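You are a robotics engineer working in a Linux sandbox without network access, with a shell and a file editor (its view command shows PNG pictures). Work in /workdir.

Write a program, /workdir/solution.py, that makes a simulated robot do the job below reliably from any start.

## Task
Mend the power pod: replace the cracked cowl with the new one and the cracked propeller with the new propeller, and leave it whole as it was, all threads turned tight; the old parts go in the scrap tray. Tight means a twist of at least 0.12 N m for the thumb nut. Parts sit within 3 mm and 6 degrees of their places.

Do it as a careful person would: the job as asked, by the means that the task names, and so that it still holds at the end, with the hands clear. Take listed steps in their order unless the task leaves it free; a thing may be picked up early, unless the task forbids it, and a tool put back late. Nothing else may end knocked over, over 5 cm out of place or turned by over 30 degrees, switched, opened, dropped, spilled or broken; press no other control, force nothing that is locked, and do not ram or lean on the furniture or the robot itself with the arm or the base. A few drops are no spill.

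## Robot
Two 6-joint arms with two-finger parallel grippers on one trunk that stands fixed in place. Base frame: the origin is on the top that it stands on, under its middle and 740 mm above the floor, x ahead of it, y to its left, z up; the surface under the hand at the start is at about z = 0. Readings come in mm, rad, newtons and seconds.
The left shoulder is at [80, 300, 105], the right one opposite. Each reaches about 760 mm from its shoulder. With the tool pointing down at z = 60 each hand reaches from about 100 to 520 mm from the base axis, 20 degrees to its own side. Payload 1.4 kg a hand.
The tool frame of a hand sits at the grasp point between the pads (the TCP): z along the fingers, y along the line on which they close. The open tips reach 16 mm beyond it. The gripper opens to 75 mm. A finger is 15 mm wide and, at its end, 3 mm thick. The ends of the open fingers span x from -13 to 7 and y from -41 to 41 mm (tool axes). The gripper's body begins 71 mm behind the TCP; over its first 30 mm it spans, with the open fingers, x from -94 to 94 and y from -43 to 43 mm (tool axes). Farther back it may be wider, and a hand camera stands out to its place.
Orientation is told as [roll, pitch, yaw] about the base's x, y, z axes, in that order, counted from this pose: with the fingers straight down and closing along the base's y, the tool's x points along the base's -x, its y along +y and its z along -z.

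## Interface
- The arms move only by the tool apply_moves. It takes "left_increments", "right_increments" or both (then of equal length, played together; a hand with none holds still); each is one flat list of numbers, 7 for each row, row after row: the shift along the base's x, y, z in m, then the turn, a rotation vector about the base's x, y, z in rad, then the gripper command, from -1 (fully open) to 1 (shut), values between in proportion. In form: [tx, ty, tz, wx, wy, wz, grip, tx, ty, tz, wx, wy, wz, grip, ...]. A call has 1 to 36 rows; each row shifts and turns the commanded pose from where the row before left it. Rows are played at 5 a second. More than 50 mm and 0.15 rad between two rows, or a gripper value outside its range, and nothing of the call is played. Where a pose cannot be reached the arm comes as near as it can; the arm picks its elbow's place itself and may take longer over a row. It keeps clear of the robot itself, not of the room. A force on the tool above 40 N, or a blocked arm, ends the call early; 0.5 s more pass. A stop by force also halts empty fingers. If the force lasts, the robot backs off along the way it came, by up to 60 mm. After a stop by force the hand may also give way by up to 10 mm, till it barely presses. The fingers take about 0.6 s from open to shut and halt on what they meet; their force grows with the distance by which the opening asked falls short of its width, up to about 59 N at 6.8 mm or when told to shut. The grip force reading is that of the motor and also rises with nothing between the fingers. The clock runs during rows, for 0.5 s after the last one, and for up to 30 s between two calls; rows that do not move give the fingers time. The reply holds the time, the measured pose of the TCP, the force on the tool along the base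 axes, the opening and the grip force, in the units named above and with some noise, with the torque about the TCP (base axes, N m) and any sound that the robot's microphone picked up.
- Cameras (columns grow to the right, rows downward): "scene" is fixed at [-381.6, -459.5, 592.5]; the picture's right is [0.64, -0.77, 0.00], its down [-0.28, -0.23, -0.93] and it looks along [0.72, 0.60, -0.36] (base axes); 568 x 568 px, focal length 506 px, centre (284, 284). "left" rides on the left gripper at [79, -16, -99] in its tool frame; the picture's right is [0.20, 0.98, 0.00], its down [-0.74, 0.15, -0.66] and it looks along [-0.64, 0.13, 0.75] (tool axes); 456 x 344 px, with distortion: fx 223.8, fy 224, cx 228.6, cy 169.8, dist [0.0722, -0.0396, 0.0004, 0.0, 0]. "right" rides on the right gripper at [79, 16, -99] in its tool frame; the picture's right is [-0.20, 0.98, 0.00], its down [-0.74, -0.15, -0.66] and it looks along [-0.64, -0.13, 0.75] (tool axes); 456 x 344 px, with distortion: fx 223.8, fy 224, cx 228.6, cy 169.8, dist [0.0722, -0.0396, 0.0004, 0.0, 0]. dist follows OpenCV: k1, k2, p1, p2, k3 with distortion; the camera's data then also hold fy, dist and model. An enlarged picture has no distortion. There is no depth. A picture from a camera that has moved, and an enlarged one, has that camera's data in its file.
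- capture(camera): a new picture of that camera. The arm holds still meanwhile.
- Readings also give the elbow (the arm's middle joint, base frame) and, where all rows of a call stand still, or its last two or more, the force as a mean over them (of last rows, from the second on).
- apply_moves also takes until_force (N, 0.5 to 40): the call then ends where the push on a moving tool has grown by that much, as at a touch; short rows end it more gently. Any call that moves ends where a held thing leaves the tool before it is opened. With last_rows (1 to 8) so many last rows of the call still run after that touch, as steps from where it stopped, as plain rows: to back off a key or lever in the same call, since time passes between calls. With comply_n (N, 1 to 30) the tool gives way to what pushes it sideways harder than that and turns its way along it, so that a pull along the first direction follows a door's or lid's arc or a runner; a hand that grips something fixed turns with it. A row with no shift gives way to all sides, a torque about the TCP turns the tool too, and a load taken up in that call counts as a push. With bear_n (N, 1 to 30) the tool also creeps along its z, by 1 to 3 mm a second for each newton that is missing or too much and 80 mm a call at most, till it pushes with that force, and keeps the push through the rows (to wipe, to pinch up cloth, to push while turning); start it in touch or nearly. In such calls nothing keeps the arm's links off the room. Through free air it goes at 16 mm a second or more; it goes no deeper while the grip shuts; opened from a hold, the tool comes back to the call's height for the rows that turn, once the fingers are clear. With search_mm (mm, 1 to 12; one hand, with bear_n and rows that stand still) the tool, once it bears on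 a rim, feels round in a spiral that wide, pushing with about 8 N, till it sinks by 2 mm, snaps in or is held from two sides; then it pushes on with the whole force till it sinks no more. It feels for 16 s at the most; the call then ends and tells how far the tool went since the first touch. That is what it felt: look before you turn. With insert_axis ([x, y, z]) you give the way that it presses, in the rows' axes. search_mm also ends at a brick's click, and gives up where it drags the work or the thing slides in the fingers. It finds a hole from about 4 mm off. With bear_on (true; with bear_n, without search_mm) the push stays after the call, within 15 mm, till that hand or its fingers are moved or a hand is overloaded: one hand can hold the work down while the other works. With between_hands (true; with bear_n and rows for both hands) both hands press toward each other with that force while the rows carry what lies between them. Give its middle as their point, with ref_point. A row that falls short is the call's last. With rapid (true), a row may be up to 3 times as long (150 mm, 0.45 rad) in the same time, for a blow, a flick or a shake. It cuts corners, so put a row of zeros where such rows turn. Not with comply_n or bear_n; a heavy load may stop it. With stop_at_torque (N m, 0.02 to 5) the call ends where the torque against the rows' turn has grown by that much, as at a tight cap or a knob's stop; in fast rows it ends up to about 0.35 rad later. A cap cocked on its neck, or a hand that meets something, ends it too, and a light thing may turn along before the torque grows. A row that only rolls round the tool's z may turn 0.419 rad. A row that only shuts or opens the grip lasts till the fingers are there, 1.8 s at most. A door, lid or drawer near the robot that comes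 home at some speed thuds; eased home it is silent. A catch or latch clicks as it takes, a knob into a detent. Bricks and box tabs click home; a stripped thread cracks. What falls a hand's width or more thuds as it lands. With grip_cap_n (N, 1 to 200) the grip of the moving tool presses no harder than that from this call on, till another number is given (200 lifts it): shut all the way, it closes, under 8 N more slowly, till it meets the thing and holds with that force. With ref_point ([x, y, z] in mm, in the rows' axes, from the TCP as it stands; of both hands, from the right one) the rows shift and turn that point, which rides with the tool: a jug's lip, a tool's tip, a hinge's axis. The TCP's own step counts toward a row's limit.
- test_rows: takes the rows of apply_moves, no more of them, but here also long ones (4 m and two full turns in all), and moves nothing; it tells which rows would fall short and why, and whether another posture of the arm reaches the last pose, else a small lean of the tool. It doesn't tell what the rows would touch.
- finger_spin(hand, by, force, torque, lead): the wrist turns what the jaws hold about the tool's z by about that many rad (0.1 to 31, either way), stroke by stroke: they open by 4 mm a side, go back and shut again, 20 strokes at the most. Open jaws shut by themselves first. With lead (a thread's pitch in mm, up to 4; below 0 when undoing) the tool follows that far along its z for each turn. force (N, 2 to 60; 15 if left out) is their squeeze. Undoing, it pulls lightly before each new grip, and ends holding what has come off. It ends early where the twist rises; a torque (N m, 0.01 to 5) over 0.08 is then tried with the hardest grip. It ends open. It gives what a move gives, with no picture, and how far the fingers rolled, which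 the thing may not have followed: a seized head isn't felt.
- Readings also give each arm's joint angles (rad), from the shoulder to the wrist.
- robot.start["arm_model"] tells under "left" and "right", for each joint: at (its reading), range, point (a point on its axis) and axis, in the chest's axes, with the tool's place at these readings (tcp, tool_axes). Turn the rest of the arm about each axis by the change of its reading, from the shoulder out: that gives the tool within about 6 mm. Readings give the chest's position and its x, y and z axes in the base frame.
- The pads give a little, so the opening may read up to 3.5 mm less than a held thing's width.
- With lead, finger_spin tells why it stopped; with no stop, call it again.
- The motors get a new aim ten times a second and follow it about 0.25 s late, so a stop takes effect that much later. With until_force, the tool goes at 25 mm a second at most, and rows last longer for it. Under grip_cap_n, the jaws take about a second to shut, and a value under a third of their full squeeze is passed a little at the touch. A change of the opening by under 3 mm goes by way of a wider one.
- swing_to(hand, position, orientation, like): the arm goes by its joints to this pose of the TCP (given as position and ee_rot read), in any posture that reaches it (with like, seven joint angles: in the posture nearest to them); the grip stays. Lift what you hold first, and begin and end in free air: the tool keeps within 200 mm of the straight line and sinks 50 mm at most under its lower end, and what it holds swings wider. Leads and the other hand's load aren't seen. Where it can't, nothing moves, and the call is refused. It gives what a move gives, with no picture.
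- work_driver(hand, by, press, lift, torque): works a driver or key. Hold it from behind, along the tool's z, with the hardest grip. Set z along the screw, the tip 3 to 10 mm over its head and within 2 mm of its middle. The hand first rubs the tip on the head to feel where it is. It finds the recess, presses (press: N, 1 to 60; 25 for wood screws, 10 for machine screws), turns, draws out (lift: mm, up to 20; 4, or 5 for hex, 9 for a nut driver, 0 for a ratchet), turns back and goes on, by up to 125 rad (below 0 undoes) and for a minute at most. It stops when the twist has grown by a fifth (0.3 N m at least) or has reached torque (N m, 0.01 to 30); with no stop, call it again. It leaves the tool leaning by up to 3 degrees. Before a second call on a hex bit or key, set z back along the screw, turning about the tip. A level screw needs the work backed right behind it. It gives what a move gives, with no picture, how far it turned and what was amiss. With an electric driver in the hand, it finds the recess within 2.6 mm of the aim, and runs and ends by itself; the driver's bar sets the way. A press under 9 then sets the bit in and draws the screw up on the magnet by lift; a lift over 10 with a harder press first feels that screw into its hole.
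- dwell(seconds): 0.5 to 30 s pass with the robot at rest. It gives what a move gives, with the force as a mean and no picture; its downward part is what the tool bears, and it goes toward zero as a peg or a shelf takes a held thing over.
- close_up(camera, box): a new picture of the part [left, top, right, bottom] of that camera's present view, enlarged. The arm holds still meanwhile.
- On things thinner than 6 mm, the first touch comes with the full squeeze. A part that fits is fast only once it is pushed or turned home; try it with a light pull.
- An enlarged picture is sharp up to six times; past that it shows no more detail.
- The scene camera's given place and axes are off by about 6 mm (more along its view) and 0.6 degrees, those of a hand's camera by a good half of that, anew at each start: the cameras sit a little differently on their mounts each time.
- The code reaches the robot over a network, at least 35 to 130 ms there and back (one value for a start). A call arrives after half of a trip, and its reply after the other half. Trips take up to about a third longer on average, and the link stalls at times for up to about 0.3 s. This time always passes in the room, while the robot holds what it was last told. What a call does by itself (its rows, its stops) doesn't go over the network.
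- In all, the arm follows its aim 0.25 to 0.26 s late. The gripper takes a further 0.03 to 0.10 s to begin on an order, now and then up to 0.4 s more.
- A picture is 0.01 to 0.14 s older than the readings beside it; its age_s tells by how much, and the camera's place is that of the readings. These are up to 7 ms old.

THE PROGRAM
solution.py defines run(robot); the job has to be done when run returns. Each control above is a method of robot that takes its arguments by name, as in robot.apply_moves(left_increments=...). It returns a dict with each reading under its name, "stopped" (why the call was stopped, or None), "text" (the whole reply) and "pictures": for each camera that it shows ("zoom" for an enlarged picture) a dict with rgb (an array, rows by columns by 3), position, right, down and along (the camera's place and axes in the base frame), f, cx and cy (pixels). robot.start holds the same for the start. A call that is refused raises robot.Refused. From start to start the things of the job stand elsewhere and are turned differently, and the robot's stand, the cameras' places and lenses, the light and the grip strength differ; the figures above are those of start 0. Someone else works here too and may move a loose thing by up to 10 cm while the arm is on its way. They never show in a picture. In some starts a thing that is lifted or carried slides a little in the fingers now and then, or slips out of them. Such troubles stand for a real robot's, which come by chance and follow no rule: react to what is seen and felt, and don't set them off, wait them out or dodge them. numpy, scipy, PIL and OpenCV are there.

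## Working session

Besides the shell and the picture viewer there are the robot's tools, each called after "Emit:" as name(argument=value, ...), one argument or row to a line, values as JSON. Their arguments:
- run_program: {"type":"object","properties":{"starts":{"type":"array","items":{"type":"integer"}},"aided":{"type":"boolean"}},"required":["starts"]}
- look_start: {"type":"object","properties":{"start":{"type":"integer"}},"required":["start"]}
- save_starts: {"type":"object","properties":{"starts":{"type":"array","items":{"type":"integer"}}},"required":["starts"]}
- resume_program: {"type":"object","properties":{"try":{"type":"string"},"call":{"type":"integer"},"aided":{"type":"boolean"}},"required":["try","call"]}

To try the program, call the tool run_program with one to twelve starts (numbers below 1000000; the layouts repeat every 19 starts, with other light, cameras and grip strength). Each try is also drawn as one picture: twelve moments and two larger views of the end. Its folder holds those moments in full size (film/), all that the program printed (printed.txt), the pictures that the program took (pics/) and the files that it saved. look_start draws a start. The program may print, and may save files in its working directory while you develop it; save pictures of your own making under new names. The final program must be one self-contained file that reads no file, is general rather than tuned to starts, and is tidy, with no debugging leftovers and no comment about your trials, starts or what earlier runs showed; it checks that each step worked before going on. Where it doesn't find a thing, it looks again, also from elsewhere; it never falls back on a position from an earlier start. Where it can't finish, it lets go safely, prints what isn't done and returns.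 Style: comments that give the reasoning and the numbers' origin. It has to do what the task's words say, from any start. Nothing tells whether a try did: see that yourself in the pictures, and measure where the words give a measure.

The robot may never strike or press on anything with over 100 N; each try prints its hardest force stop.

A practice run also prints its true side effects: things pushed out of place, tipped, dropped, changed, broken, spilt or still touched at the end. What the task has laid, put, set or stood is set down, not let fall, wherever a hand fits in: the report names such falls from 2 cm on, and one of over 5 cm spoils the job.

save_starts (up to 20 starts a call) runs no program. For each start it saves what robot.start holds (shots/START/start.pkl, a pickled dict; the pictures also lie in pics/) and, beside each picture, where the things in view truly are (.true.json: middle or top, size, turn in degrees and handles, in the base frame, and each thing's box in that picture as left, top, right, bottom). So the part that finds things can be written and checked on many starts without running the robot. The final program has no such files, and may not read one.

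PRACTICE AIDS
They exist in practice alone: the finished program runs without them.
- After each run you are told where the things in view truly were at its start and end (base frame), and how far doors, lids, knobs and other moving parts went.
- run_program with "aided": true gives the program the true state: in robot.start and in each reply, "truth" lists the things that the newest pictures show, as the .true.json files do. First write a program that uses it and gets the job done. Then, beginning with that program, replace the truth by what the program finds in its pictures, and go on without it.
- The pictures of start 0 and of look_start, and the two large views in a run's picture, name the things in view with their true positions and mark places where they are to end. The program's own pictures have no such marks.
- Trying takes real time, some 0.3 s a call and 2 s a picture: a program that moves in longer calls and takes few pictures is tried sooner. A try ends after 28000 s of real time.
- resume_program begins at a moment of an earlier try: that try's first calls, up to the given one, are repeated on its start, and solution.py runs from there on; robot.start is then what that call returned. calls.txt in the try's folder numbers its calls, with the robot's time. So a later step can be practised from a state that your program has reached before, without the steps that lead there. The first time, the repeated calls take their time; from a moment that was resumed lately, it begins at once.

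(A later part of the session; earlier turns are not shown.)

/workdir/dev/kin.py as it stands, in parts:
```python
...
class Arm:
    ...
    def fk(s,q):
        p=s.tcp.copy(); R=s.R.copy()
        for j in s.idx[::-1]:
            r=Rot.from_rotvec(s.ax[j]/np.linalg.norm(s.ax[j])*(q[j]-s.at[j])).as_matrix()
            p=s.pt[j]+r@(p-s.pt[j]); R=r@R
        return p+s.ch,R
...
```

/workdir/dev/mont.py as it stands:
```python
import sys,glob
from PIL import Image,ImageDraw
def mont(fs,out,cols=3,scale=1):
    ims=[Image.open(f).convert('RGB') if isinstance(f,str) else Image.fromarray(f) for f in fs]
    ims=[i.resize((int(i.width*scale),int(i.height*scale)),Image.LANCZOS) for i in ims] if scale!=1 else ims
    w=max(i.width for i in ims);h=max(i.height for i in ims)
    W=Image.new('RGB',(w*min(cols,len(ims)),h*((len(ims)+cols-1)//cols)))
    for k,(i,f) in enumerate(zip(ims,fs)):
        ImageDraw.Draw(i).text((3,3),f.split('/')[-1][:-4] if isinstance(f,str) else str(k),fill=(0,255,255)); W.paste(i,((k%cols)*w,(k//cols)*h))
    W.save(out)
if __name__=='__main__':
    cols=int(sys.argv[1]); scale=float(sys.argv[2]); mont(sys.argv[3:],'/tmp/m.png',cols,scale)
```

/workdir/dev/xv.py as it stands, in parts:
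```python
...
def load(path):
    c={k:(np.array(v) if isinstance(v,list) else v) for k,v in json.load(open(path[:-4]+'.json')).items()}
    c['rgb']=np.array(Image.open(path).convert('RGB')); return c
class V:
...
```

View /tmp/m.png

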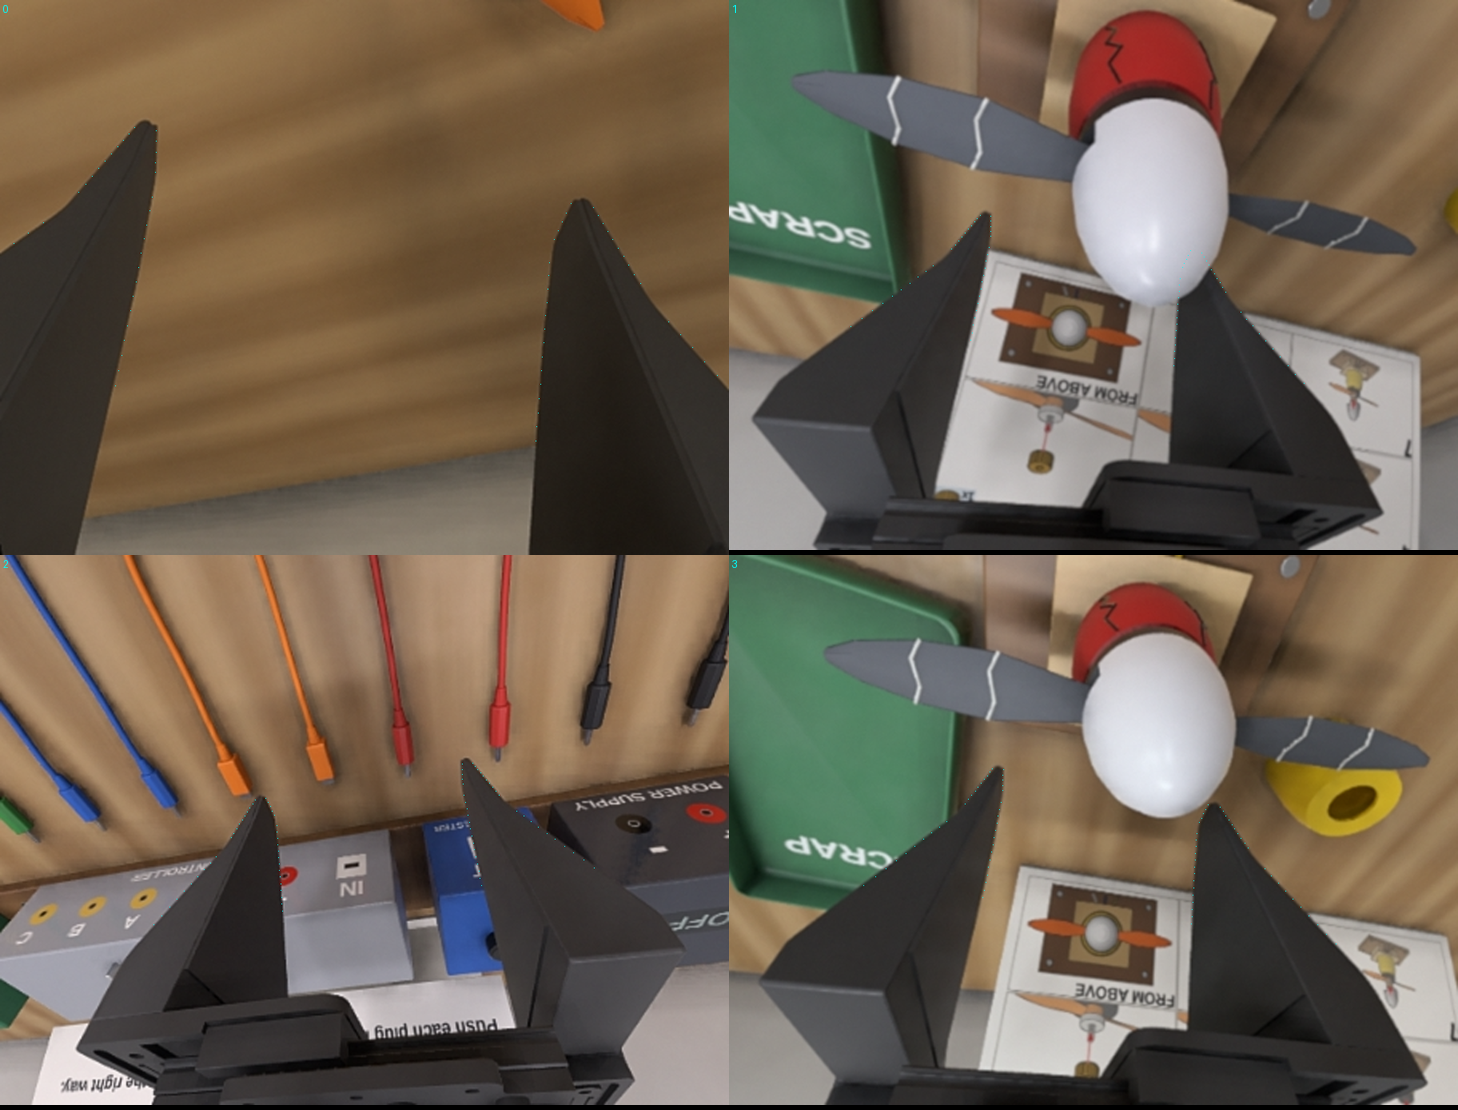

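```bash
cd /workdir/dev
cat > /tmp/t.py <<'EOF'
import sys; sys.path.insert(0,'/workdir/dev')
from xe import *
from kin import Arm
for run in ('006_start0','006_start5'):
    log=pickle.load(open(f'../runs/{run}/log.pkl','rb')); st=pickle.load(open(f'../runs/{run}/start.pkl','rb')); a=Arm(st,'left')
    A=[];B=[];W=[]
    for l in log:
        v=V(l['pic']); A.append(l['R'].T@(v.p-l['p'])); p,R=a.fk(np.array(l['q'])); B.append(R.T@(v.p-p)); W.append(R.T@v.R)
    W=Rot.from_matrix(W)
    print(np.mean(A,0),np.std(A,0),np.mean(B,0),np.std(B,0),np.degrees((W*W.mean().inv()).as_rotvec().std(0)))
    v=V(st['pictures']['left']); p,R=a.fk(np.array(st['left_joint angles'])); print(R.T@(v.p-p), p-st['left_position'], a.at-st['left_joint angles'],st['chest position'])
    print([np.round(np.degrees(l['q']),2) for l in log[:3]])
for s in range(6):
    st=pickle.load(open(f'../shots/{s}/start.pkl','rb')); a=Arm(st,'left'); v=V(st['pictures']['left']); print(a.R.T@(v.p-a.tcp-[0,0,105]),np.degrees(a.at),a.fk(np.array([0,.45,0,1.3,1.4,1.57,0]))[0])
EOF
python3 /tmp/t.py
```

```text
[ 79.47 -15.58 -99.52] [0.31 0.33 0.19] [ 79.47 -15.63 -99.18] [0.35 0.36 0.2 ] [0.03 0.05 0.04]
[ 79.67 -15.36 -99.03] [ 0.42 -0.2   0.45] [-0. -0.  0.  0.  0. -0. -0.] [0.1, -0.0, 105.4]
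[array([-1.32, -8.42,  0.  , 90.58, 82.79, 89.73, -0.29]), array([-0.69, -8.02,  0.  , 96.03, 83.82, 90.3 ,  0.11]), array([ -0.92,  -6.07,   0.  , 101.53,  84.68,  90.01,   0.  ])]
[ 79.49 -15.6  -99.48] [0.35 0.31 0.2 ] [ 79.49 -15.64 -99.55] [0.36 0.32 0.22] [0.04 0.07 0.05]
[ 78.77 -15.38 -99.58] [-0.09 -0.3  -0.17] [-0. -0.  0.  0. -0. -0. -0.] [-0.0, 0.0, 104.9]
[array([43.6 ,  1.78,  0.  , 81.19, 81.88, 90.13, -0.17]), array([44.  ,  2.69,  0.  , 85.6 , 83.48, 89.78,  0.57]), array([43.77,  3.9 ,  0.  , 90.99, 84.68, 90.01,  0.  ])]
[ 79.46 -15.47 -99.41] [ 0.37 25.78  0.   74.74 80.7  89.58  0.4 ] [400.65 299.87 118.58]
[ 80.02 -15.98 -99.29] [ 0.38 25.93  0.   73.06 82.1  89.6   0.46] [400.56 299.62 118.08]
[ 79.01 -17.58 -99.46] [ 0.37 25.71  0.   76.23 78.98 89.69  0.4 ] [400.61 299.76 118.34]
[ 78.22 -15.72 -99.69] [ 0.24 26.08  0.   77.96 77.22 90.33  0.24] [400.46 300.01 118.14]
[ 79.83 -17.12 -99.42] [ 0.4  25.57  0.   76.12 79.24 90.3   0.08] [400.46 300.02 118.16]
[ 78.81 -15.49 -99.55] [ 0.37 25.6   0.   76.91 78.17 89.58  0.4 ] [400.6  299.88 118.13]
```

```bash
mkdir -p /workdir/dev/src; cd /workdir/dev/src; cat > 10_geometry.py <<'EOF'
from collections import namedtuple

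import cv2
import numpy as np
from scipy.ndimage import gaussian_filter1d
from scipy.optimize import least_squares

X, Y, Z = np.eye(3)
DEG = np.pi / 180


class Trouble(Exception):
    """A step did not work; the text says which."""


# ---------------------------------------------------------------- geometry
# Lengths are in mm, angles in rad, and a pose is a 4 x 4 matrix.

def rotation(vector):
    return cv2.Rodrigues(np.asarray(vector, float))[0]


def rotvec(matrix):
    """The rotation vector of a matrix, exact for tiny turns too."""
    skew = np.array([matrix[2, 1] - matrix[1, 2], matrix[0, 2] - matrix[2, 0], matrix[1, 0] - matrix[0, 1]]) / 2
    sine, cosine = np.linalg.norm(skew), (np.trace(matrix[:3, :3]) - 1) / 2
    if cosine < -0.9:
        return cv2.Rodrigues(np.ascontiguousarray(matrix[:3, :3]))[0].ravel()
    return skew * (np.arctan2(sine, cosine) / sine if sine > 1e-12 else 1)


def frame(place=(0, 0, 0), axes=np.eye(3)):
    pose = np.eye(4)
    pose[:3, :3], pose[:3, 3] = axes, place
    return pose


def frame_of(place, columns):
    """A pose from axes that were rounded for printing."""
    u, _, v = np.linalg.svd(np.array(columns, float).T)
    return frame(place, u @ v)


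def upright(place, yaw=0.0):
    return frame(place, rotation(yaw * Z))


def about(point, vector, shift=(0, 0, 0)):
    """The motion that turns by a rotation vector round a point, then shifts."""
    axes = rotation(vector)
    return frame(point - axes @ point + shift, axes)


def inverse(pose):
    return frame(-pose[:3, 3] @ pose[:3, :3], pose[:3, :3].T)


def carry(pose, points):
    return np.asarray(points, float) @ pose[:3, :3].T + pose[:3, 3]


def difference(to, since):
    """Shift and rotation vector, along the outer axes, from one pose to another."""
    return np.r_[to[:3, 3] - since[:3, 3], rotvec(to[:3, :3] @ since[:3, :3].T)]


def stepped(pose, step):
    return frame(pose[:3, 3] + step[:3], rotation(step[3:]) @ pose[:3, :3])


def norm(vectors):
    return np.linalg.norm(vectors, axis=-1)


def unit(vectors):
    return vectors / (norm(vectors)[..., None] + 1e-12)


def heading(angle):
    return np.stack([np.cos(angle), np.sin(angle), np.zeros_like(angle)], -1)


def bearing(vector):
    return np.arctan2(vector[1], vector[0])


def wrap(angle, period=2 * np.pi):
    return (angle + period / 2) % period - period / 2


def tilt_of(pose):
    return np.arccos(np.clip(pose[2, 2], -1, 1))


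def tool_axes(yaw, lean):
    """Fingers down, leaning toward the bearing yaw about the line on which they close."""
    return rotation(yaw * Z) @ rotation(-lean * Y) @ np.diag([-1.0, 1.0, -1.0])
EOF
cat > 20_bodies.py <<'EOF'


# ------------------------------------------------------------------ bodies
# A body tells which of its edges to look for and which points lie inside it (to
# reckon what it hides). An edge point is a row of 12: place, tangent, outward
# direction and cue. The cue is the direction in log(R, G, B) in which the colour
# changes from outside to inside; logarithms make it blind to exposure and colour
# cast. A cue of zeros takes any edge.

ANY = np.zeros(3)
BRIGHTER = np.ones(3) / np.sqrt(3)
DARKER = -BRIGHTER
BLUER = np.array([-0.5, 0.0, 0.85])
REDDER = np.array([0.6, -0.7, -0.3])
YELLOWER = np.array([0.35, 0.35, -0.85])
ORANGER = np.array([0.7, -0.1, -0.7])


def edge_rows(places, tangents, outward, cue):
    return np.hstack(np.broadcast_arrays(np.atleast_2d(places), tangents, outward, cue))


def line(start, end, outward, cue, count):
    start, end = np.array(start, float), np.array(end, float)
    return edge_rows(np.linspace(start, end, count), unit(end - start), np.array(outward, float), cue)


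def ring(centre, radius, cue, count, inward=False):
    out = heading(np.arange(count) * 2 * np.pi / count)
    return edge_rows(np.array(centre) + radius * out, np.cross(Z, out), -out if inward else out, cue)


class Turned:
    """A body of revolution round its z, with its foot at z = 0."""

    def __init__(self, name, profile, cue, bore=0.0, rims=True):
        self.name, self.cue, self.bore, self.rims = name, cue, bore, rims
        self.levels, self.radii = np.array(profile, float).T
        self.height, self.width = self.levels[-1], 2 * self.radii.max()
        self.centre = Z * self.height / 2
        self.reach = np.hypot(self.height, self.width) / 2

    def radius_at(self, level):
        return np.interp(level, self.levels, self.radii)

    def inside(self, points, margin):
        z = points[..., 2]
        return (z > -margin) & (z < self.height + margin) & (norm(points[..., :2]) < self.radius_at(z) + margin)

    def edges(self, eye):
        rows = [self.flanks(eye)]
        if self.rims:
            for level, side in ((0, -1), (self.height, 1)):
                rim = ring(Z * level, self.radius_at(level), self.cue, 48)
                sight = unit(eye - rim[:, :3])
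                face_seen = side * sight[:, 2] > 0
                wall_seen = (sight * self.wall_normals(rim[:, 6:9], level)).sum(1) > 0
                # Between two faces of the same part only the shading tells an edge.
                rim[face_seen & wall_seen, 9:] = ANY
                rim[~face_seen & wall_seen, 6:9] = side * Z
                rows.append(rim[face_seen | wall_seen])
                if self.bore and face_seen.all():
                    rows.append(ring(Z * level, self.bore / 2, ANY, 24))
        return np.vstack(rows)

    def slope_at(self, level):
        low, high = np.maximum(level - 0.3, 0), np.minimum(level + 0.3, self.height)
        return (self.radius_at(high) - self.radius_at(low)) / (high - low)

    def wall_normals(self, outward, level):
        return unit(outward - np.multiply.outer(self.slope_at(level), Z))

    def flanks(self, eye):
        """The two lines along which the sight grazes the wall."""
        levels = np.linspace(0, self.height, int(np.clip(self.height / 2, 5, 26)) + 2)[1:-1]
        radii, slopes = self.radius_at(levels), self.slope_at(levels)
        cosine = (radii + slopes * (eye[2] - levels)) / max(norm(eye[:2]), 1e-6)
        rows = []
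        for side in (-1, 1):
            out = heading(bearing(eye) + side * np.arccos(np.clip(cosine, -1, 1)))
            places = radii[:, None] * out + levels[:, None] * Z
            normals = self.wall_normals(out, levels)
            rows.append(edge_rows(places, np.cross(normals, unit(eye - places)), normals, self.cue)[abs(cosine) < 0.97])
        return np.vstack(rows)


class Stand:
    """The pod's stand: a dark board with four screws, and on two cheeks a pale plate."""
    name = "stand"
    BOARD, BOARD_TOP = np.array([54.8, 74.8]), 12.0
    PLATE, PLATE_FOOT, PLATE_TOP = np.array([38.0, 40.0]), 32.0, 36.0
    SCREWS, SCREW_RADIUS = np.array([43.0, 63.0, 13.0]), 4.0
    centre, reach = Z * 24, 58.0

    def inside(self, points, margin):
        z = points[..., 2]
        return (z > 14) & (z < self.PLATE_TOP + margin) & (abs(points[..., :2]) < self.PLATE + margin).all(-1)

    def edges(self, eye):
        rows = [ring(self.SCREWS * (a, b, 1), self.SCREW_RADIUS, BLUER, 12) for a in (-1, 1) for b in (-1, 1)]
        for half, foot, top, cue, count in ((self.PLATE, self.PLATE_FOOT, self.PLATE_TOP, BRIGHTER, 22),
                                            (self.BOARD, 0.0, self.BOARD_TOP, DARKER, 10)):
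            for out in (X, -X, Y, -Y):
                along = np.cross(Z, out)
                depth, span = abs(out[:2]) @ half, (abs(along[:2]) @ half - 4) * along
                # Only the outline is used: the foot of a side that faces the eye, else its top.
                faces = eye @ out > depth
                middle = out * depth + Z * (foot if faces else top)
                rows.append(line(middle - span, middle + span, -Z if faces else out, cue, count))
        return np.vstack(rows)


class Fingers:
    """Both fingers in the tool frame, as their outlines show in the hand's own camera."""
    name = "fingers"
    NEAR, TIP = 5.85, 15.3                                  # the side toward the camera; the flat end
    LEVELS = np.array([-70.0, -40.0, -12.2, TIP])
    THICKNESS = np.array([32.0, 18.5, 7.15, 2.3])
    FAR = np.array([-71.6, -48.8, -27.7, -6.8])             # the sloping side
    centre, reach = np.array([-15.0, 0, -25.0]), 85.0

    def __init__(self, gap):
        self.gap = gap

    def inside(self, points, margin):
        x, z = points[..., 0], points[..., 2]
        depth = abs(points[..., 1]) - self.gap / 2
        return ((z < self.TIP + margin) & (x < self.NEAR + margin) & (x > np.interp(z, self.LEVELS, self.FAR) - margin)
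                & (depth > -margin) & (depth < np.interp(z, self.LEVELS, self.THICKNESS) + margin))

    def edges(self, eye):
        rows = []
        for side in (-1, 1):
            def near(z):
                return self.NEAR, side * (self.gap / 2 + np.interp(z, self.LEVELS, self.THICKNESS)), z

            def far(z):
                return np.interp(z, self.LEVELS, self.FAR), side * self.gap / 2, z

            pad = side * self.gap / 2
            rows += [line(near(12), near(-9), side * Y, DARKER, 14), line(near(-15), near(-35), side * Y, DARKER, 8),
                     line(far(13), far(-12), -X, DARKER, 14),
                     line((-4.5, pad, self.TIP), (3.5, pad, self.TIP), Z, DARKER, 6)]
        return np.vstack(rows)


class Group:
    """Bodies that keep their places to each other, taken as one."""

    def __init__(self, members):
        self.members = members
        self.name = members[0][0].name
        centres = np.array([carry(pose, body.centre) for body, pose in members])
        self.centre = centres.mean(0)
        self.reach = max(norm(c - self.centre) + body.reach for c, (body, _) in zip(centres, members))

    def edges(self, eye):
        return np.vstack([placed_edges(pose, body.edges(carry(inverse(pose), eye))) for body, pose in self.members])


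def placed_edges(pose, rows):
    axes = pose[:3, :3].T
    return np.hstack([carry(pose, rows[:, :3]), rows[:, 3:6] @ axes, rows[:, 6:9] @ axes, rows[:, 9:]])


def hides(body, pose, points, eye, margin):
    """Which of the points the body hides from the eye: their sight lines are sampled where they pass it."""
    if isinstance(body, Group):
        return np.any([hides(member, pose @ place, points, eye, margin) for member, place in body.members], 0)
    local, eye = carry(inverse(pose), points), carry(inverse(pose), eye)
    sight = unit(eye - local)
    nearest = ((body.centre - local) * sight).sum(1)
    chord = np.sqrt(np.maximum((body.reach + 2) ** 2 - norm(local + nearest[:, None] * sight - body.centre) ** 2, 0))
    first = np.maximum(nearest - chord, 0.8 + 2 * max(margin, 0))
    last = np.minimum(nearest + chord, norm(eye - local) - 20)
    along = np.linspace(first, np.maximum(first, last), 56).T
    return body.inside(local[:, None] + along[..., None] * sight[:, None], margin).any(1) & (last > first)
EOF
cat > 30_vision.py <<'EOF'


# ------------------------------------------------------------------ vision

Fit = namedtuple("Fit", "pose share count information")


class View:
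    """A picture and the pose of its camera (x right, y down, z along the sight)."""

    def __init__(self, picture, pose=None):
        self.rgb = picture["rgb"].astype(np.float32)
        self.size = np.array(self.rgb.shape[1::-1])
        self.focal = np.array([picture["f"], picture.get("fy", picture["f"])])
        self.middle = np.array([picture["cx"], picture["cy"]])
        self.distortion = np.array(picture.get("dist", np.zeros(5)), float)
        self.told = frame_of(picture["position"], [picture["right"], picture["down"], picture["along"]])
        self.pose = self.told if pose is None else pose
        self.blockers = []

    @property
    def eye(self):
        return self.pose[:3, 3]

    def pixels(self, points):
        local = carry(inverse(self.pose), points)
        flat = local[..., :2] / np.maximum(local[..., 2:], 1.0)
        # The lens polynomial turns back far outside the picture, so it is held there.
        square = np.minimum((flat ** 2).sum(-1, keepdims=True), 1.8)
        return self.middle + self.focal * flat * (1 + self.distortion[0] * square + self.distortion[1] * square ** 2)

    def rays(self, pixels):
        bent = flat = (np.asarray(pixels, float) - self.middle) / self.focal
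        for _ in range(5):
            square = (flat ** 2).sum(-1, keepdims=True)
            flat = bent / (1 + self.distortion[0] * square + self.distortion[1] * square ** 2)
        return unit(np.concatenate([flat, np.ones_like(flat[..., :1])], -1) @ self.pose[:3, :3].T)

    def at_height(self, pixels, height):
        rays = self.rays(pixels)
        return self.eye + rays * (height - self.eye[2]) / np.minimum(rays[..., 2:], -0.02)

    def within(self, pixels, border=3):
        return ((pixels > border) & (pixels < self.size - border)).all(-1)

    def colours(self, pixels):
        # Pixel centres lie at half numbers.
        return cv2.remap(self.rgb, (pixels - 0.5).astype(np.float32), None, cv2.INTER_LINEAR,
                         borderMode=cv2.BORDER_REPLICATE)

    def scale(self, point):
        """Pixels a millimetre at that point."""
        return self.focal[0] / max((point - self.eye) @ self.pose[:3, 2], 20.0)

    def visible(self, points, others=()):
        seen = self.within(self.pixels(points))
        for body, pose in [*self.blockers, *others]:
            if seen.any():
                seen[seen] = ~hides(body, pose, points[seen], self.eye, 0.8)
        return seen

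    def outline(self, body, pose, others=()):
        """The body's edge points that show, placed in the room."""
        rows = placed_edges(pose, body.edges(carry(inverse(pose), self.eye)))
        rows = rows[self.visible(rows[:, :3], others)]
        return rows[~hides(body, pose, rows[:, :3], self.eye, -0.3)] if len(rows) else rows

    def normals(self, rows):
        pixels = self.pixels(rows[:, :3])
        along, out = (self.pixels(rows[:, :3] + 0.1 * rows[:, k:k + 3]) - pixels for k in (3, 6))
        normals = unit(along[:, ::-1] * (1, -1))
        return pixels, normals * np.where((normals * out).sum(1) < 0, -1, 1)[:, None]

    def find_edges(self, pixels, normals, cues, width):
        """For each point the offset of the likeliest edge along its normal, and a weight from 0 to 1."""
        steps = np.arange(-np.ceil(width) - 4, np.ceil(width) + 4.1, 0.5)
        across = pixels[:, None] + steps[:, None] * normals[:, None]
        along = (normals[:, ::-1] * (1, -1))[:, None]
        colours = sum(self.colours(across + k * along) for k in (-1, 0, 1)) / 3
        change = -2 * gaussian_filter1d(colours, 1.6, axis=1, order=1)
        strength = norm(change)
        score = edge_score(change / (gaussian_filter1d(colours, 2, axis=1) + 25), cues[:, None])
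        peak = np.zeros(strength.shape, bool)
        peak[:, 1:-1] = (strength[:, 1:-1] >= strength[:, :-2]) & (strength[:, 1:-1] > strength[:, 2:])
        # Changes under 2 % a pixel are grain; from 10 % on, all edges count alike.
        weight = np.where(peak & (score > 0.02) & (abs(steps) <= width), np.tanh(score / 0.1), 0)
        best = (weight * np.exp(-0.5 * (steps / width) ** 2)).argmax(1).clip(1, len(steps) - 2)
        index = np.arange(len(pixels))
        before, top, after = (strength[index, best + k] for k in (-1, 0, 1))
        fraction = np.clip(0.25 * (before - after) / np.minimum(before - 2 * top + after, -1e-6), -0.5, 0.5)
        return steps[best] + fraction, weight[index, best]


def edge_score(change, cues):
    return np.where(cues.any(-1), (change * cues).sum(-1), 0.7 * norm(change))


def rough_places(view, body, pose, others, reach, count):
    """Slide the outline over the picture, up to reach mm each way; the best few poses and the step in pixels."""
    rows = view.outline(body, pose, others)
    if len(rows) < 10:
        return [], 0
    centre = carry(pose, body.centre)
    scale, distance = view.scale(centre), norm(centre - view.eye)
    step = max(1.5, min(reach * scale / 9, 6.0))
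    picture = np.log(cv2.GaussianBlur(view.rgb, (0, 0), 0.7 * step) + 25)
    slopes = [cv2.Sobel(picture, -1, 1 - k, k) * step / 8 for k in (0, 1)]
    rows = rows[::1 + len(rows) // 130]
    pixels, normals = view.normals(rows)
    middle = view.pixels(centre)
    span = np.arange(-int(reach * scale / step), int(reach * scale / step) + 1) * step
    shifts = np.stack(np.meshgrid(span, span), -1).reshape(-1, 2)
    size = max(norm(pixels - middle).max(), 10.0)
    half = min(int(min(reach, 15.0) / distance * size / (1.5 * step) + 0.5), 3)
    found = []
    for growth in 1 + np.arange(-half, half + 1) * 1.5 * step / size:
        spots = middle + (pixels - middle) * growth + shifts[:, None]
        u, v = np.moveaxis(spots.astype(int).clip(0, view.size - 1), -1, 0)
        change = -(slopes[0][v, u] * normals[:, :1] + slopes[1][v, u] * normals[:, 1:])
        scores = (np.tanh(np.maximum(edge_score(change, rows[:, 9:]), 0) / 0.15) * view.within(spots)).sum(1)
        found += [(scores[k], shifts[k], growth) for k in np.argsort(-scores)[:12 * count]]
    chosen = []
    for _, shift, growth in sorted(found, key=lambda entry: -entry[0]):
        if len(chosen) < count and all(norm(shift - other) > 2.5 * step for other, _ in chosen):
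            chosen.append((shift, growth))
    return [frame(view.eye + view.rays(middle + shift) * distance / growth - centre) @ pose
            for shift, growth in chosen], step


def refine(view, body, pose, guess, prior, others, widths):
    """Gauss-Newton on the distances to the picture's edges, in ever narrower bands, with outliers played down."""
    for width in widths:
        rows = view.outline(body, pose, others)
        if len(rows) < 10:
            return Fit(pose, 0.0, 0, np.zeros((6, 6)))
        pixels, normals = view.normals(rows)
        offsets, weights = view.find_edges(pixels, normals, rows[:, 9:], width)
        pull = np.stack([((view.pixels(rows[:, :3] + 0.1 * axis) - pixels) * normals).sum(1) / 0.1
                         for axis in (X, Y, Z)], 1)
        jacobian = np.hstack([pull, np.cross(rows[:, :3] - pose[:3, 3], pull)])
        strayed, step = difference(pose, guess), np.zeros(6)
        for round_ in range(5):
            misses = offsets - jacobian @ step
            trust = weights / (1 + (misses / (width / (1.5 if round_ == 0 else 3.5))) ** 2) ** 2
            # Neighbouring points err alike, so each counts as good to one pixel only.
            information = jacobian.T @ (trust[:, None] * jacobian)
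            step = np.linalg.solve(information + prior, jacobian.T @ (trust * offsets) - prior @ strayed)
        pose = stepped(pose, step)
    near = max(1.0, 0.2 * view.scale(pose[:3, 3]))
    hits = np.minimum(2.5 * weights, 1) * (abs(offsets - jacobian @ step) < near)
    return Fit(pose, hits.mean(), hits.sum(), information)


def track(view, body, guess, slack, lean, turn=None, others=(), tries=3):
    """Fit a body's pose to a picture, from a guess good to slack mm, lean rad of tilt and turn rad about its z.

    The fit's share is the part of the visible outline that lies on an edge of the picture."""
    axis = guess[:3, 2]
    prior = np.zeros((6, 6))
    prior[:3, :3] = np.eye(3) * (2 / slack) ** 2
    prior[3:, 3:] = (np.eye(3) - np.outer(axis, axis)) / lean ** 2 + np.outer(axis, axis) / (turn or 1e-4) ** 2
    starts, step = rough_places(view, body, guess, others, slack, tries)
    widths = (2.5 * step + 1, 1.6 * step + 1, 3.5, 2.5, 2)
    fits = [refine(view, body, pose, guess, prior, others, widths) for pose in starts]
    return max(fits, key=lambda fit: fit.share * fit.count, default=Fit(guess, 0.0, 0, np.zeros((6, 6))))


def patches(view, test, least):
    """The connected patches of pixels whose log colour ratios (R/G, G/B) pass a test, largest first."""
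    logs = np.log(cv2.GaussianBlur(view.rgb, (0, 0), 0.8) + 6)
    mask = test(logs[..., 0] - logs[..., 1], logs[..., 1] - logs[..., 2]) & (view.rgb.max(-1) > 35)
    count, labels, stats, _ = cv2.connectedComponentsWithStats(mask.astype(np.uint8))
    order = [k for k in np.argsort(-stats[:, cv2.CC_STAT_AREA]) if k and stats[k, cv2.CC_STAT_AREA] >= least]
    return [np.argwhere(labels == k)[:, ::-1] + 0.5 for k in order[:12]]
EOF
cat > 40_arm.py <<'EOF'


# --------------------------------------------------------------------- arm

Sighting = namedtuple("Sighting", "joints stand root")


class Arm:
    """One arm, moved in true poses.

    The motors' readings miss the true pose by several degrees, but smoothly: by an offset
    at each joint and a shift of the whole arm. These errors are fitted to the sightings
    of the stand, and all moves go through the fitted model."""

    # Spreads of the errors: joint offsets, shift of the tool, tilt of the foot, sag of shoulder
    # and elbow, turn and remaining shift of the camera on its mount.
    SPREADS = np.r_[np.array([1.0, 1.5, 1.5, 4.0, 3.0, 3.0]) * DEG, [10.0] * 3, [0.2 * DEG] * 2, [0.5 * DEG] * 2,
                    [0.4 * DEG] * 3, [0.3] * 3]
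    OPEN = 75.0
    STOP_MARGIN = 0.03          # rad kept from each joint's end: the aim leads the reading by up to 0.02

    def __init__(self, robot, side):
        self.robot, self.side = robot, side
        model = robot.start["arm_model"][side]
        chest = np.array(robot.start["chest position"])
        self.used = [k for k, axis in enumerate(model["axis"]) if np.any(axis)]
        self.at = np.array(model["at"])[self.used]
        self.limits = np.array(model["range"])[self.used] + (self.STOP_MARGIN, -self.STOP_MARGIN)
        self.points = np.array(model["point"])[self.used] + chest
        self.axes = unit(np.array(model["axis"])[self.used])
        self.first_tool = frame_of(model["tcp"] + chest, model["tool_axes"])
        self.foot = self.points[0] * (1, 1, 0)
        self.lens = View(robot.start["pictures"][side])
        self.told_mount = inverse(self.first_tool) @ self.lens.told
        self.mount = self.told_mount
        self.sightings = []
        self.pivot = self.at
        self.set_errors(np.zeros(len(self.SPREADS)))
        self.opening = self.OPEN
        self.read(robot.start)
        self.aim = self.joints

    def read(self, reply):
        self.reply = reply
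        self.joints = np.array(reply[self.side + "_joint angles"])[self.used]
        self.gap = reply[self.side + "_finger_gap"]
        self.force = np.array(reply[self.side + "_force"])
        self.torque = np.array(reply[self.side + "_torque"])

    # The model

    def chain(self, joints):
        """The tool's pose at these angles, and its Jacobian."""
        pose, axes, points = np.eye(4), np.empty((6, 3)), np.empty((6, 3))
        for k in range(6):
            axes[k], points[k] = pose[:3, :3] @ self.axes[k], carry(pose, self.points[k])
            pose = pose @ about(self.points[k], self.axes[k] * (joints[k] - self.at[k]))
        pose = pose @ self.first_tool
        return pose, np.vstack([np.cross(axes, pose[:3, 3] - points).T, axes.T])

    def set_errors(self, errors):
        self.errors = errors
        self.local = self.room = np.eye(4)
        told = self.chain(self.pivot)[0][:3, 3]
        off = self.true_pose(self.pivot)[:3, 3]
        self.room = about(off, np.r_[errors[9:11], 0], told - off + errors[6:9])
        self.camera = about(Z * Fingers.TIP, errors[13:16], errors[16:19]) @ self.mount

    def true_joints(self, joints):
        # The sag follows how far the upper arm and the forearm reach out.
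        upper, fore = np.sin(joints[1]), np.sin(joints[1] + joints[2])
        return joints + self.errors[:6] + np.r_[0, self.errors[11] * (upper + fore - 1.3), self.errors[12] * (fore - 1), 0, 0, 0]

    def true_pose(self, joints):
        return self.local @ self.room @ self.chain(self.true_joints(joints))[0]

    @property
    def pose(self):
        return self.true_pose(self.joints)

    def solve(self, goal, joints=None, told=False):
        """The angles that bring the tool to a true pose, or None if it is out of reach."""
        if joints is None:
            joints = self.seed(goal)
        goal = goal if told else inverse(self.local @ self.room) @ goal
        for _ in range(25):
            pose, jacobian = self.chain(joints if told else self.true_joints(joints))
            miss = difference(goal, pose)
            if norm(miss[:3]) < 0.01 and norm(miss[3:]) < 5e-5:
                return joints if told or ((joints > self.limits[:, 0]) & (joints < self.limits[:, 1])).all() else None
            step = np.linalg.lstsq(jacobian, miss, rcond=1e-9)[0]
            joints = joints + step * min(1.0, 0.5 / abs(step).max())
        return None

    def seed(self, goal):
        """An elbow-up posture that faces the goal."""
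        swing = self.azimuth(goal[:3, 3])
        roll = wrap(bearing(np.cross(goal[:3, 1], Z)) - swing)
        return np.array([swing * self.axes[0, 2], 0.4, 1.4, 1.3, np.pi / 2, roll * np.sign(self.axes[5, 2])])

    def azimuth(self, point):
        return bearing(point - self.foot)

    def reaches(self, goals, spare=0.0):
        for goal in goals:
            joints = self.solve(goal)
            if joints is None or min((joints - self.limits[:, 0]).min(), (self.limits[:, 1] - joints).min()) < spare:
                return False
        return True

    def outward(self, place, lean=0.0, turn=0.0, spare=0.02):
        """The pose at a place that faces away from the arm's foot, leaning as little more than lean as it must."""
        for extra in np.arange(0, 50, 2.5) * DEG:
            goal = frame(place, rotation(-(lean + extra) * heading(self.azimuth(place) + np.pi / 2))
                         @ tool_axes(self.azimuth(place) + turn, 0))
            if self.reaches([goal], spare):
                return goal
        raise Trouble(f"the {self.side} hand does not reach {np.round(place)}")

    def calibrate(self, stand, free_stand=False):
        """Fit the errors to all sightings, and the stand's place with them if it is not known yet."""
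        def stand_at(values):
            return about(stand[:3, 3], values[-1] * Z, np.r_[values[-3:-1], 0]) @ stand if free_stand else stand

        def misses(scaled):
            values = scaled * spreads
            self.set_errors(values[:len(self.SPREADS)])
            return np.concatenate([seen.root @ difference(seen.stand, inverse(self.true_pose(seen.joints) @ self.camera)
                                                          @ stand_at(values)) for seen in self.sightings] + [scaled])

        spreads = np.r_[self.SPREADS, [100.0, 100.0, 1.0] if free_stand else []]
        first = np.r_[self.errors, np.zeros(3 * free_stand)] / spreads
        best = least_squares(misses, first, loss="soft_l1", f_scale=2.0, max_nfev=15).x
        misses(best)
        return stand_at(best * spreads)

    def note_sighting(self, view, fit):
        """Keep a fit of the stand, in the camera's axes, weighted by how well it and the model can be trusted."""
        to_camera = np.kron(np.eye(2), view.pose[:3, :3].T)
        spread = to_camera @ np.linalg.inv(fit.information + 1e-4 * np.eye(6)) @ to_camera.T
        spread += np.diag([0.3] * 3 + [0.1 * DEG] * 3) ** 2
        self.sightings.append(Sighting(self.joints, inverse(view.pose) @ fit.pose,
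                                       np.linalg.cholesky(np.linalg.inv(spread)).T))

    # The camera

    def look(self, points=None):
        """A picture of the hand's camera, enlarged to these points of the room if any are given."""
        box = None
        if points is not None:
            self.lens.pose = self.pose @ self.camera
            box = box_round(self.lens, points)
        reply = self.robot.capture(camera=self.side) if box is None else self.robot.close_up(camera=self.side, box=box)
        view = View(next(iter(reply["pictures"].values())))
        # The picture tells the camera's place more finely than the rounded joint readings do.
        fine = self.solve(view.told @ inverse(self.told_mount), self.joints, told=True)
        self.joints = self.joints if fine is None else fine
        view.pose = self.pose @ self.camera
        view.blockers = [(Fingers(self.gap), self.pose)]
        return view

    def find_mount(self):
        """The open fingers' outlines tell where the camera sits on the hand."""
        fingers = Fingers(self.OPEN)
        view = self.look(carry(self.pose, [(0, -52, 26), (0, 52, 26), (6, -58, -25), (6, 58, -25), (-25, 0, -10)]))
        view.blockers = []
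        fit = track(view, fingers, self.pose, 11, 1e-4)
        if fit.share > 0.7:
            self.mount = inverse(fit.pose) @ self.pose @ self.mount
            self.set_errors(self.errors)
        return fit.share > 0.7

    # Moves

    def play(self, postures, openings=None, **options):
        """Send the arm through these postures, a row each; tells why it stopped early, if it did."""
        last, rows = self.chain(self.aim)[0], []
        for k, joints in enumerate(postures):
            pose = self.chain(joints)[0]
            step = difference(pose, last)
            self.opening = self.opening if openings is None else float(np.clip(openings[k], 0, self.OPEN))
            rows.append([*(step[:3] / 1000), *step[3:], 1 - 2 * self.opening / self.OPEN])
            last = pose
        for first in range(0, len(rows), 36):
            flat = [float(value) for row in rows[first:first + 36] for value in row]
            self.read(self.robot.apply_moves(**{self.side + "_increments": flat}, **options))
            stop = self.reply["stopped"] or next((str(key) for key in self.reply if "out of reach" in key), None)
            if stop:
                self.aim = self.joints
                return stop
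        self.aim = postures[-1]
        return None

    def path(self, goals, pace):
        """Postures along straight lines through the goals, pace mm and 0.12 rad apart at most."""
        postures, joints = [], self.aim
        for goal in goals:
            start = self.true_pose(joints)
            way = difference(goal, start)
            count = max(1, int(np.ceil(max(norm(way[:3]) / pace, norm(way[3:]) / 0.12))))
            for k in range(1, count + 1):
                joints = self.solve(stepped(start, way * k / count), joints)
                if joints is None:
                    raise Trouble(f"the {self.side} hand does not reach {np.round(goal[:3, 3])}")
                postures.append(joints)
        return postures

    def push(self, *goals, pace=4.0, **options):
        """Move the aim only: where something holds the hand back, the soft joints press on it."""
        postures = self.path(goals, pace)
        return self.play(postures + postures[-1:], **options)

    def move(self, *goals, pace=20.0):
        """Move through free air. The step is reckoned from the reading, so the lag of the joints drops out."""
        self.aim = self.joints
        stop = self.push(*goals, pace=pace)
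        if stop:
            raise Trouble(f"the {self.side} hand was stopped on its way ({stop})")

    def swing(self, goal):
        """A long move above everything, along the joints, so that it curves round the arm's foot."""
        joints = self.solve(goal)
        if joints is None:
            raise Trouble(f"the {self.side} hand does not reach {np.round(goal[:3, 3])}")
        fine = np.linspace(self.joints, joints, 9)
        poses = [self.chain(posture)[0] for posture in fine]
        steps = np.array([difference(b, a) for a, b in zip(poses, poses[1:])])
        count = int(np.ceil(8 * max(norm(steps[:, :3]).max() / 32, norm(steps[:, 3:]).max() / 0.13, 0.1)))
        self.aim = self.joints
        stop = self.play([*np.linspace(self.joints, joints, count + 1)[1:], joints])
        if stop:
            raise Trouble(f"the {self.side} hand was stopped on its way ({stop})")

    def grip(self, opening, **options):
        self.play([self.aim], [opening], **options)


def box_round(view, points, border=4.0):
    """The box for a close-up that holds these points; None if they lie outside the picture."""
    pixels = view.pixels(points)
    low, high = np.maximum(pixels.min(0) - border, 0), np.minimum(pixels.max(0) + border, view.size)
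    if (high - low).min() < 4:
        return None
    half = np.maximum((high - low) / 2, view.size / 12)         # past six times no more detail shows
    middle = np.clip((low + high) / 2, half, view.size - half)
    return [float(value) for value in np.r_[middle - half, middle + half]]
EOF
cat > 25_parts.py <<'EOF'


# The parts, as measured in close-ups; heights are over the table.
STAND = Stand()
COWL_PROFILE = [(0, 28.3), (20, 28.5), (35, 27), (51, 23)]
OLD_COWL = Turned("cracked cowl", COWL_PROFILE, REDDER, bore=24)
NEW_COWL = Turned("new cowl", COWL_PROFILE, YELLOWER, bore=24)
BACKPLATE = Turned("backplate", [(0, 23), (8, 23)], DARKER, bore=7)
CONE = Turned("cone", [(0, 22.8), (12, 22.5), (25, 20), (35, 15.5), (44, 9), (50, 2)], BLUER, rims=False)
EOF
cd ..; cat > build.py <<'EOF'
import sys,glob,os
d=os.path.dirname(os.path.abspath(__file__))
src=''.join(open(f).read() for f in sorted(glob.glob(d+'/src/*.py')))
open(d+'/core.py','w').write(src)
if len(sys.argv)>1 and sys.argv[1]=='final': open(d+'/../solution.py','w').write(src)
EOF
python3 build.py
cat > dbg.py <<'EOF'
# development helpers round the core
import sys,pickle,os,json; sys.path.insert(0,'/workdir/dev')
import numpy as np, cv2
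import core
from core import *
from PIL import Image
from mont import mont
np.set_printoptions(precision=2,suppress=True,linewidth=200)
def overlay(view,items,k=2,others=()):
    im=cv2.resize(view.rgb.astype(np.uint8),None,fx=k,fy=k,interpolation=cv2.INTER_CUBIC)
    for i,(b,p) in enumerate(items):
        rows=view.outline(b,p,others)
        for u in view.pixels(rows[:,:3])*k: cv2.circle(im,(int(u[0]),int(u[1])),1 if k>1 else 0,[(0,255,255),(0,255,0),(255,0,255)][i%3],-1)
    return im
def ps(T):
    from scipy.spatial.transform import Rotation as Rot
    R=T[:3,:3] if T[2,2]>0 else T[:3,:3]@np.diag([-1,1,-1])
    return f"{T[:3,3].round(1)} {Rot.from_matrix(R).as_euler('xyz',degrees=True).round(1)}"
class Wrap:
    """counts calls, prints replies"""
    def __init__(s,robot,n=0,loud=False): s._r=robot; s.n=n; s.start=robot.start; s.Refused=robot.Refused; s.loud=loud; s.truth=robot.start.get('truth')
    def __getattr__(s,k):
        if k.startswith('__'): raise AttributeError(k)
        f=getattr(s._r,k)
        def g(**kw):
            s.n+=1; r=f(**kw); s.last=r
            if r.get('truth'): s.truth=r['truth']
            if 'left_position' in r:
                h='right' if 'right_increments' in kw or kw.get('hand')=='right' else 'left'
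                extra={a:v for a,v in r.items() if a not in('text','pictures','truth','time_s','stopped','arm_model') and not a.startswith(('left_','right_','chest')) and 'joints allow' not in a}
                if s.loud or extra or r['stopped']: print(f'#{s.n}',k[:5],r['time_s'],r[h+'_position'],'F',r[h+'_force'],'T',r[h+'_torque'],'gap',r[h+'_finger_gap'],r[h+'_gripper_force'],r['stopped'] or '',extra or '')
            return r
        return g
    def __getstate__(s): return {'n':s.n}
    def show(s,*names):
        for t in s.truth or []:
            if any(n in t['name'] for n in names): print('   TRUE',t['name'],t.get('centre'),t.get('size'),'yaw',t.get('yaw'),'tilt',t.get('tilt'),t.get('foot_top_z'))
def keep(name,obj): pickle.dump(obj,open(f'/workdir/dev/state_{name}.pkl','wb'))
def fetch(name): return pickle.load(open(f'/workdir/dev/state_{name}.pkl','rb'))
def scene_at(rb,cam,P,half=45):
    v=View(cam); u=v.pixels(np.array(P,float)); h=half*v.scale(np.array(P,float))
    return View(rb.close_up(camera='scene',box=[float(x) for x in np.r_[u-h,u+h]])['pictures']['zoom'])
def corners(P,hx,hy,z0,z1): return np.array(P)+np.array([[a*hx,b*hy,z] for a in(-1,1) for b in(-1,1) for z in(z0,z1)])
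EOF
cd ..; cat > solution.py <<'EOF'
import sys; sys.path.insert(0,'/workdir/dev')
from dbg import *
import time
def run(robot):
    rb=Wrap(robot); arm=Arm(rb,'left')
    P=np.array([t for t in robot.start['truth'] if t['name']=='spinner cone'][0]['centre'])*[1,1,0]
    stand=upright(P); views=[]
    arm.move(arm.outward(arm.pose[:3,3]*[1,1,0]+[0,0,200]))
    e=heading(arm.azimuth(P))
    arm.swing(arm.outward(P-90*e+Z*210,8*DEG))
    print(arm.find_mount(),ps(inverse(arm.told_mount)@arm.mount))
    pod=Group([(STAND,frame()),(OLD_COWL,frame(Z*36)),(BACKPLATE,frame(Z*91)),(CONE,frame(Z*99))])
    for i,(back,z,lean,turn) in enumerate([(90,210,8,0),(110,140,0,0),(60,190,20,0),(30,190,10,45),(30,190,10,-45),(100,180,0,0)]):
        if i: arm.move(arm.outward(P-back*e+Z*z,lean*DEG,turn*DEG))
        m=35 if i==0 else 5
        v=arm.look(corners(P,55+m,75+m,0,100)); t=time.time()
        if i==0:
            fits=[track(v,pod,about(P+Z*50,np.array([0,b,c])*DEG)@stand,50,4*DEG,4*DEG,tries=1) for b in(-6,0,6) for c in (-5,5)]
            print([round(f.share,2) for f in fits]); fit=max(fits,key=lambda f:f.share*f.count)
        else: fit=track(v,pod,stand,8,1.5*DEG,1.5*DEG)
        print(ps(fit.pose),round(fit.share,2),int(fit.count),round(time.time()-t,2))
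        views.append((v,fit))
        arm.note_sighting(v,fit); arm.calibrate(stand); print('   ',np.degrees(arm.errors[:6]),arm.errors[6:9],round(time.time()-t,2))
    keep('a',(arm,stand,robot.start['pictures']['scene'])); print('calls',rb.n)
    pickle.dump(views,open('views.pkl','wb'))
    mont([overlay(v,[(pod,f.pose)],1) for v,f in views],'m.png',3)
EOF
```

```text
(no output)
```

Emit:
run_program(
  starts=[1],
  aided=true,
)

```text
start 1: the program ran to its end; ended at 17 s after 14 calls; force stops 0; side effects: none; picture: runs/009_start1/film.png
truly, at the start (base frame, mm): new cowl middle [417.0, 441.0, 26.0], turned -155.0 degrees; spinner backplate middle [367.0, 305.0, 95.0], turned -90.0 degrees; new propeller middle [253.0, 534.0, 20.0], turned -77.0 degrees; spinner cone middle [367.0, 305.0, 124.0], turned -90.0 degrees; cracked cowl middle [367.0, 305.0, 62.0], turned -90.0 degrees; cracked propeller middle [367.0, 305.0, 103.0], turned -90.0 degrees; scrap top [483.0, 133.0, 4.0], turned -98.0 degrees; red plug middle [434.0, -275.0, 6.0], turned -90.0 degrees; orange plug middle [430.0, -330.0, 6.0], turned -90.0 degrees; red plug middle [434.0, -215.0, 6.0], turned -90.0 degrees; red lead middle [313.0, -245.0, 3.0]; black plug middle [434.0, -160.0, 6.0], turned -90.0 degrees; scrap tray middle [483.0, 133.0, 15.0], turned -98.0 degrees; black lead middle [313.0, -130.0, 3.0]; black plug middle [434.0, -100.0, 6.0], turned -90.0 degrees; leaflet middle [657.0, 460.0, 133.0], turned -93.0 degrees
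truly, at the end (base frame, mm): new cowl middle [417.0, 441.0, 26.0], turned -155.0 degrees; spinner backplate middle [367.0, 305.0, 95.0], turned -90.0 degrees; new propeller middle [253.0, 534.0, 20.0], turned -77.0 degrees; spinner cone middle [367.0, 305.0, 124.0], turned -90.0 degrees; cracked cowl middle [367.0, 305.0, 62.0], turned -90.0 degrees; cracked propeller middle [367.0, 305.0, 103.0], turned -90.0 degrees; scrap top [483.0, 133.0, 4.0], turned -98.0 degrees; red plug middle [434.0, -275.0, 6.0], turned -90.0 degrees; orange plug middle [430.0, -330.0, 6.0], turned -90.0 degrees; red plug middle [434.0, -215.0, 6.0], turned -90.0 degrees; red lead middle [313.0, -245.0, 3.0]; black plug middle [434.0, -160.0, 6.0], turned -90.0 degrees; black lead middle [313.0, -130.0, 3.0]; black plug middle [434.0, -100.0, 6.0], turned -90.0 degrees; propeller rest middle [253.0, 534.0, 12.0], turned -77.0 degrees; wiring chart middle [699.0, -435.0, 173.0], turned -90.0 degrees
True [-5.5 -3.2  9. ] [ 0. -0. -0.]
[np.float64(0.8), np.float64(0.8), np.float64(0.81), np.float64(0.8), np.float64(0.8), np.float64(0.8)]
[370.3 305.8   0.5] [-0.3 -0.3  1.4] 0.81 287 0.47
    [ 0.14 -0.03 -0.02  0.3   0.01 -1.31] [-2.3   0.09  0.19] 0.55
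[366.1 304.3  -1. ] [ 0.   0.2 -0.1] 0.74 241 0.16
    [ 0.34 -0.67 -0.22  1.14 -0.07 -1.03] [-1.51  0.15  2.54] 0.23
[367.7 304.6  -0. ] [-0.  -0.2 -0. ] 0.76 263 0.17
    [ 0.12 -0.56 -0.35  1.22 -0.16 -1.24] [-1.6   0.7   2.49] 0.24
[366.  306.3   0.1] [0.  0.3 0.2] 0.55 162 0.15
    [ 0.36 -1.11  0.17  1.05  0.23 -1.07] [-1.01 -0.06  3.38] 0.23
[366.8 303.    0.6] [-0.  -0.3 -0.2] 0.69 218 0.15
    [-0.05 -1.29  0.5   1.06  0.21 -1.44] [-0.01  1.08  2.76] 0.3
[366.5 305.1  -0.8] [-0.1  0.1  0.1] 0.75 259 0.17
    [-0.04 -1.28  0.46  1.12  0.23 -1.44] [0.07 1.01 2.77] 0.26
calls 14
```

View /workdir/runs/008_start1/m.png

```text
The path /workdir/runs/008_start1/m.png does not exist. Please provide a valid path.
```

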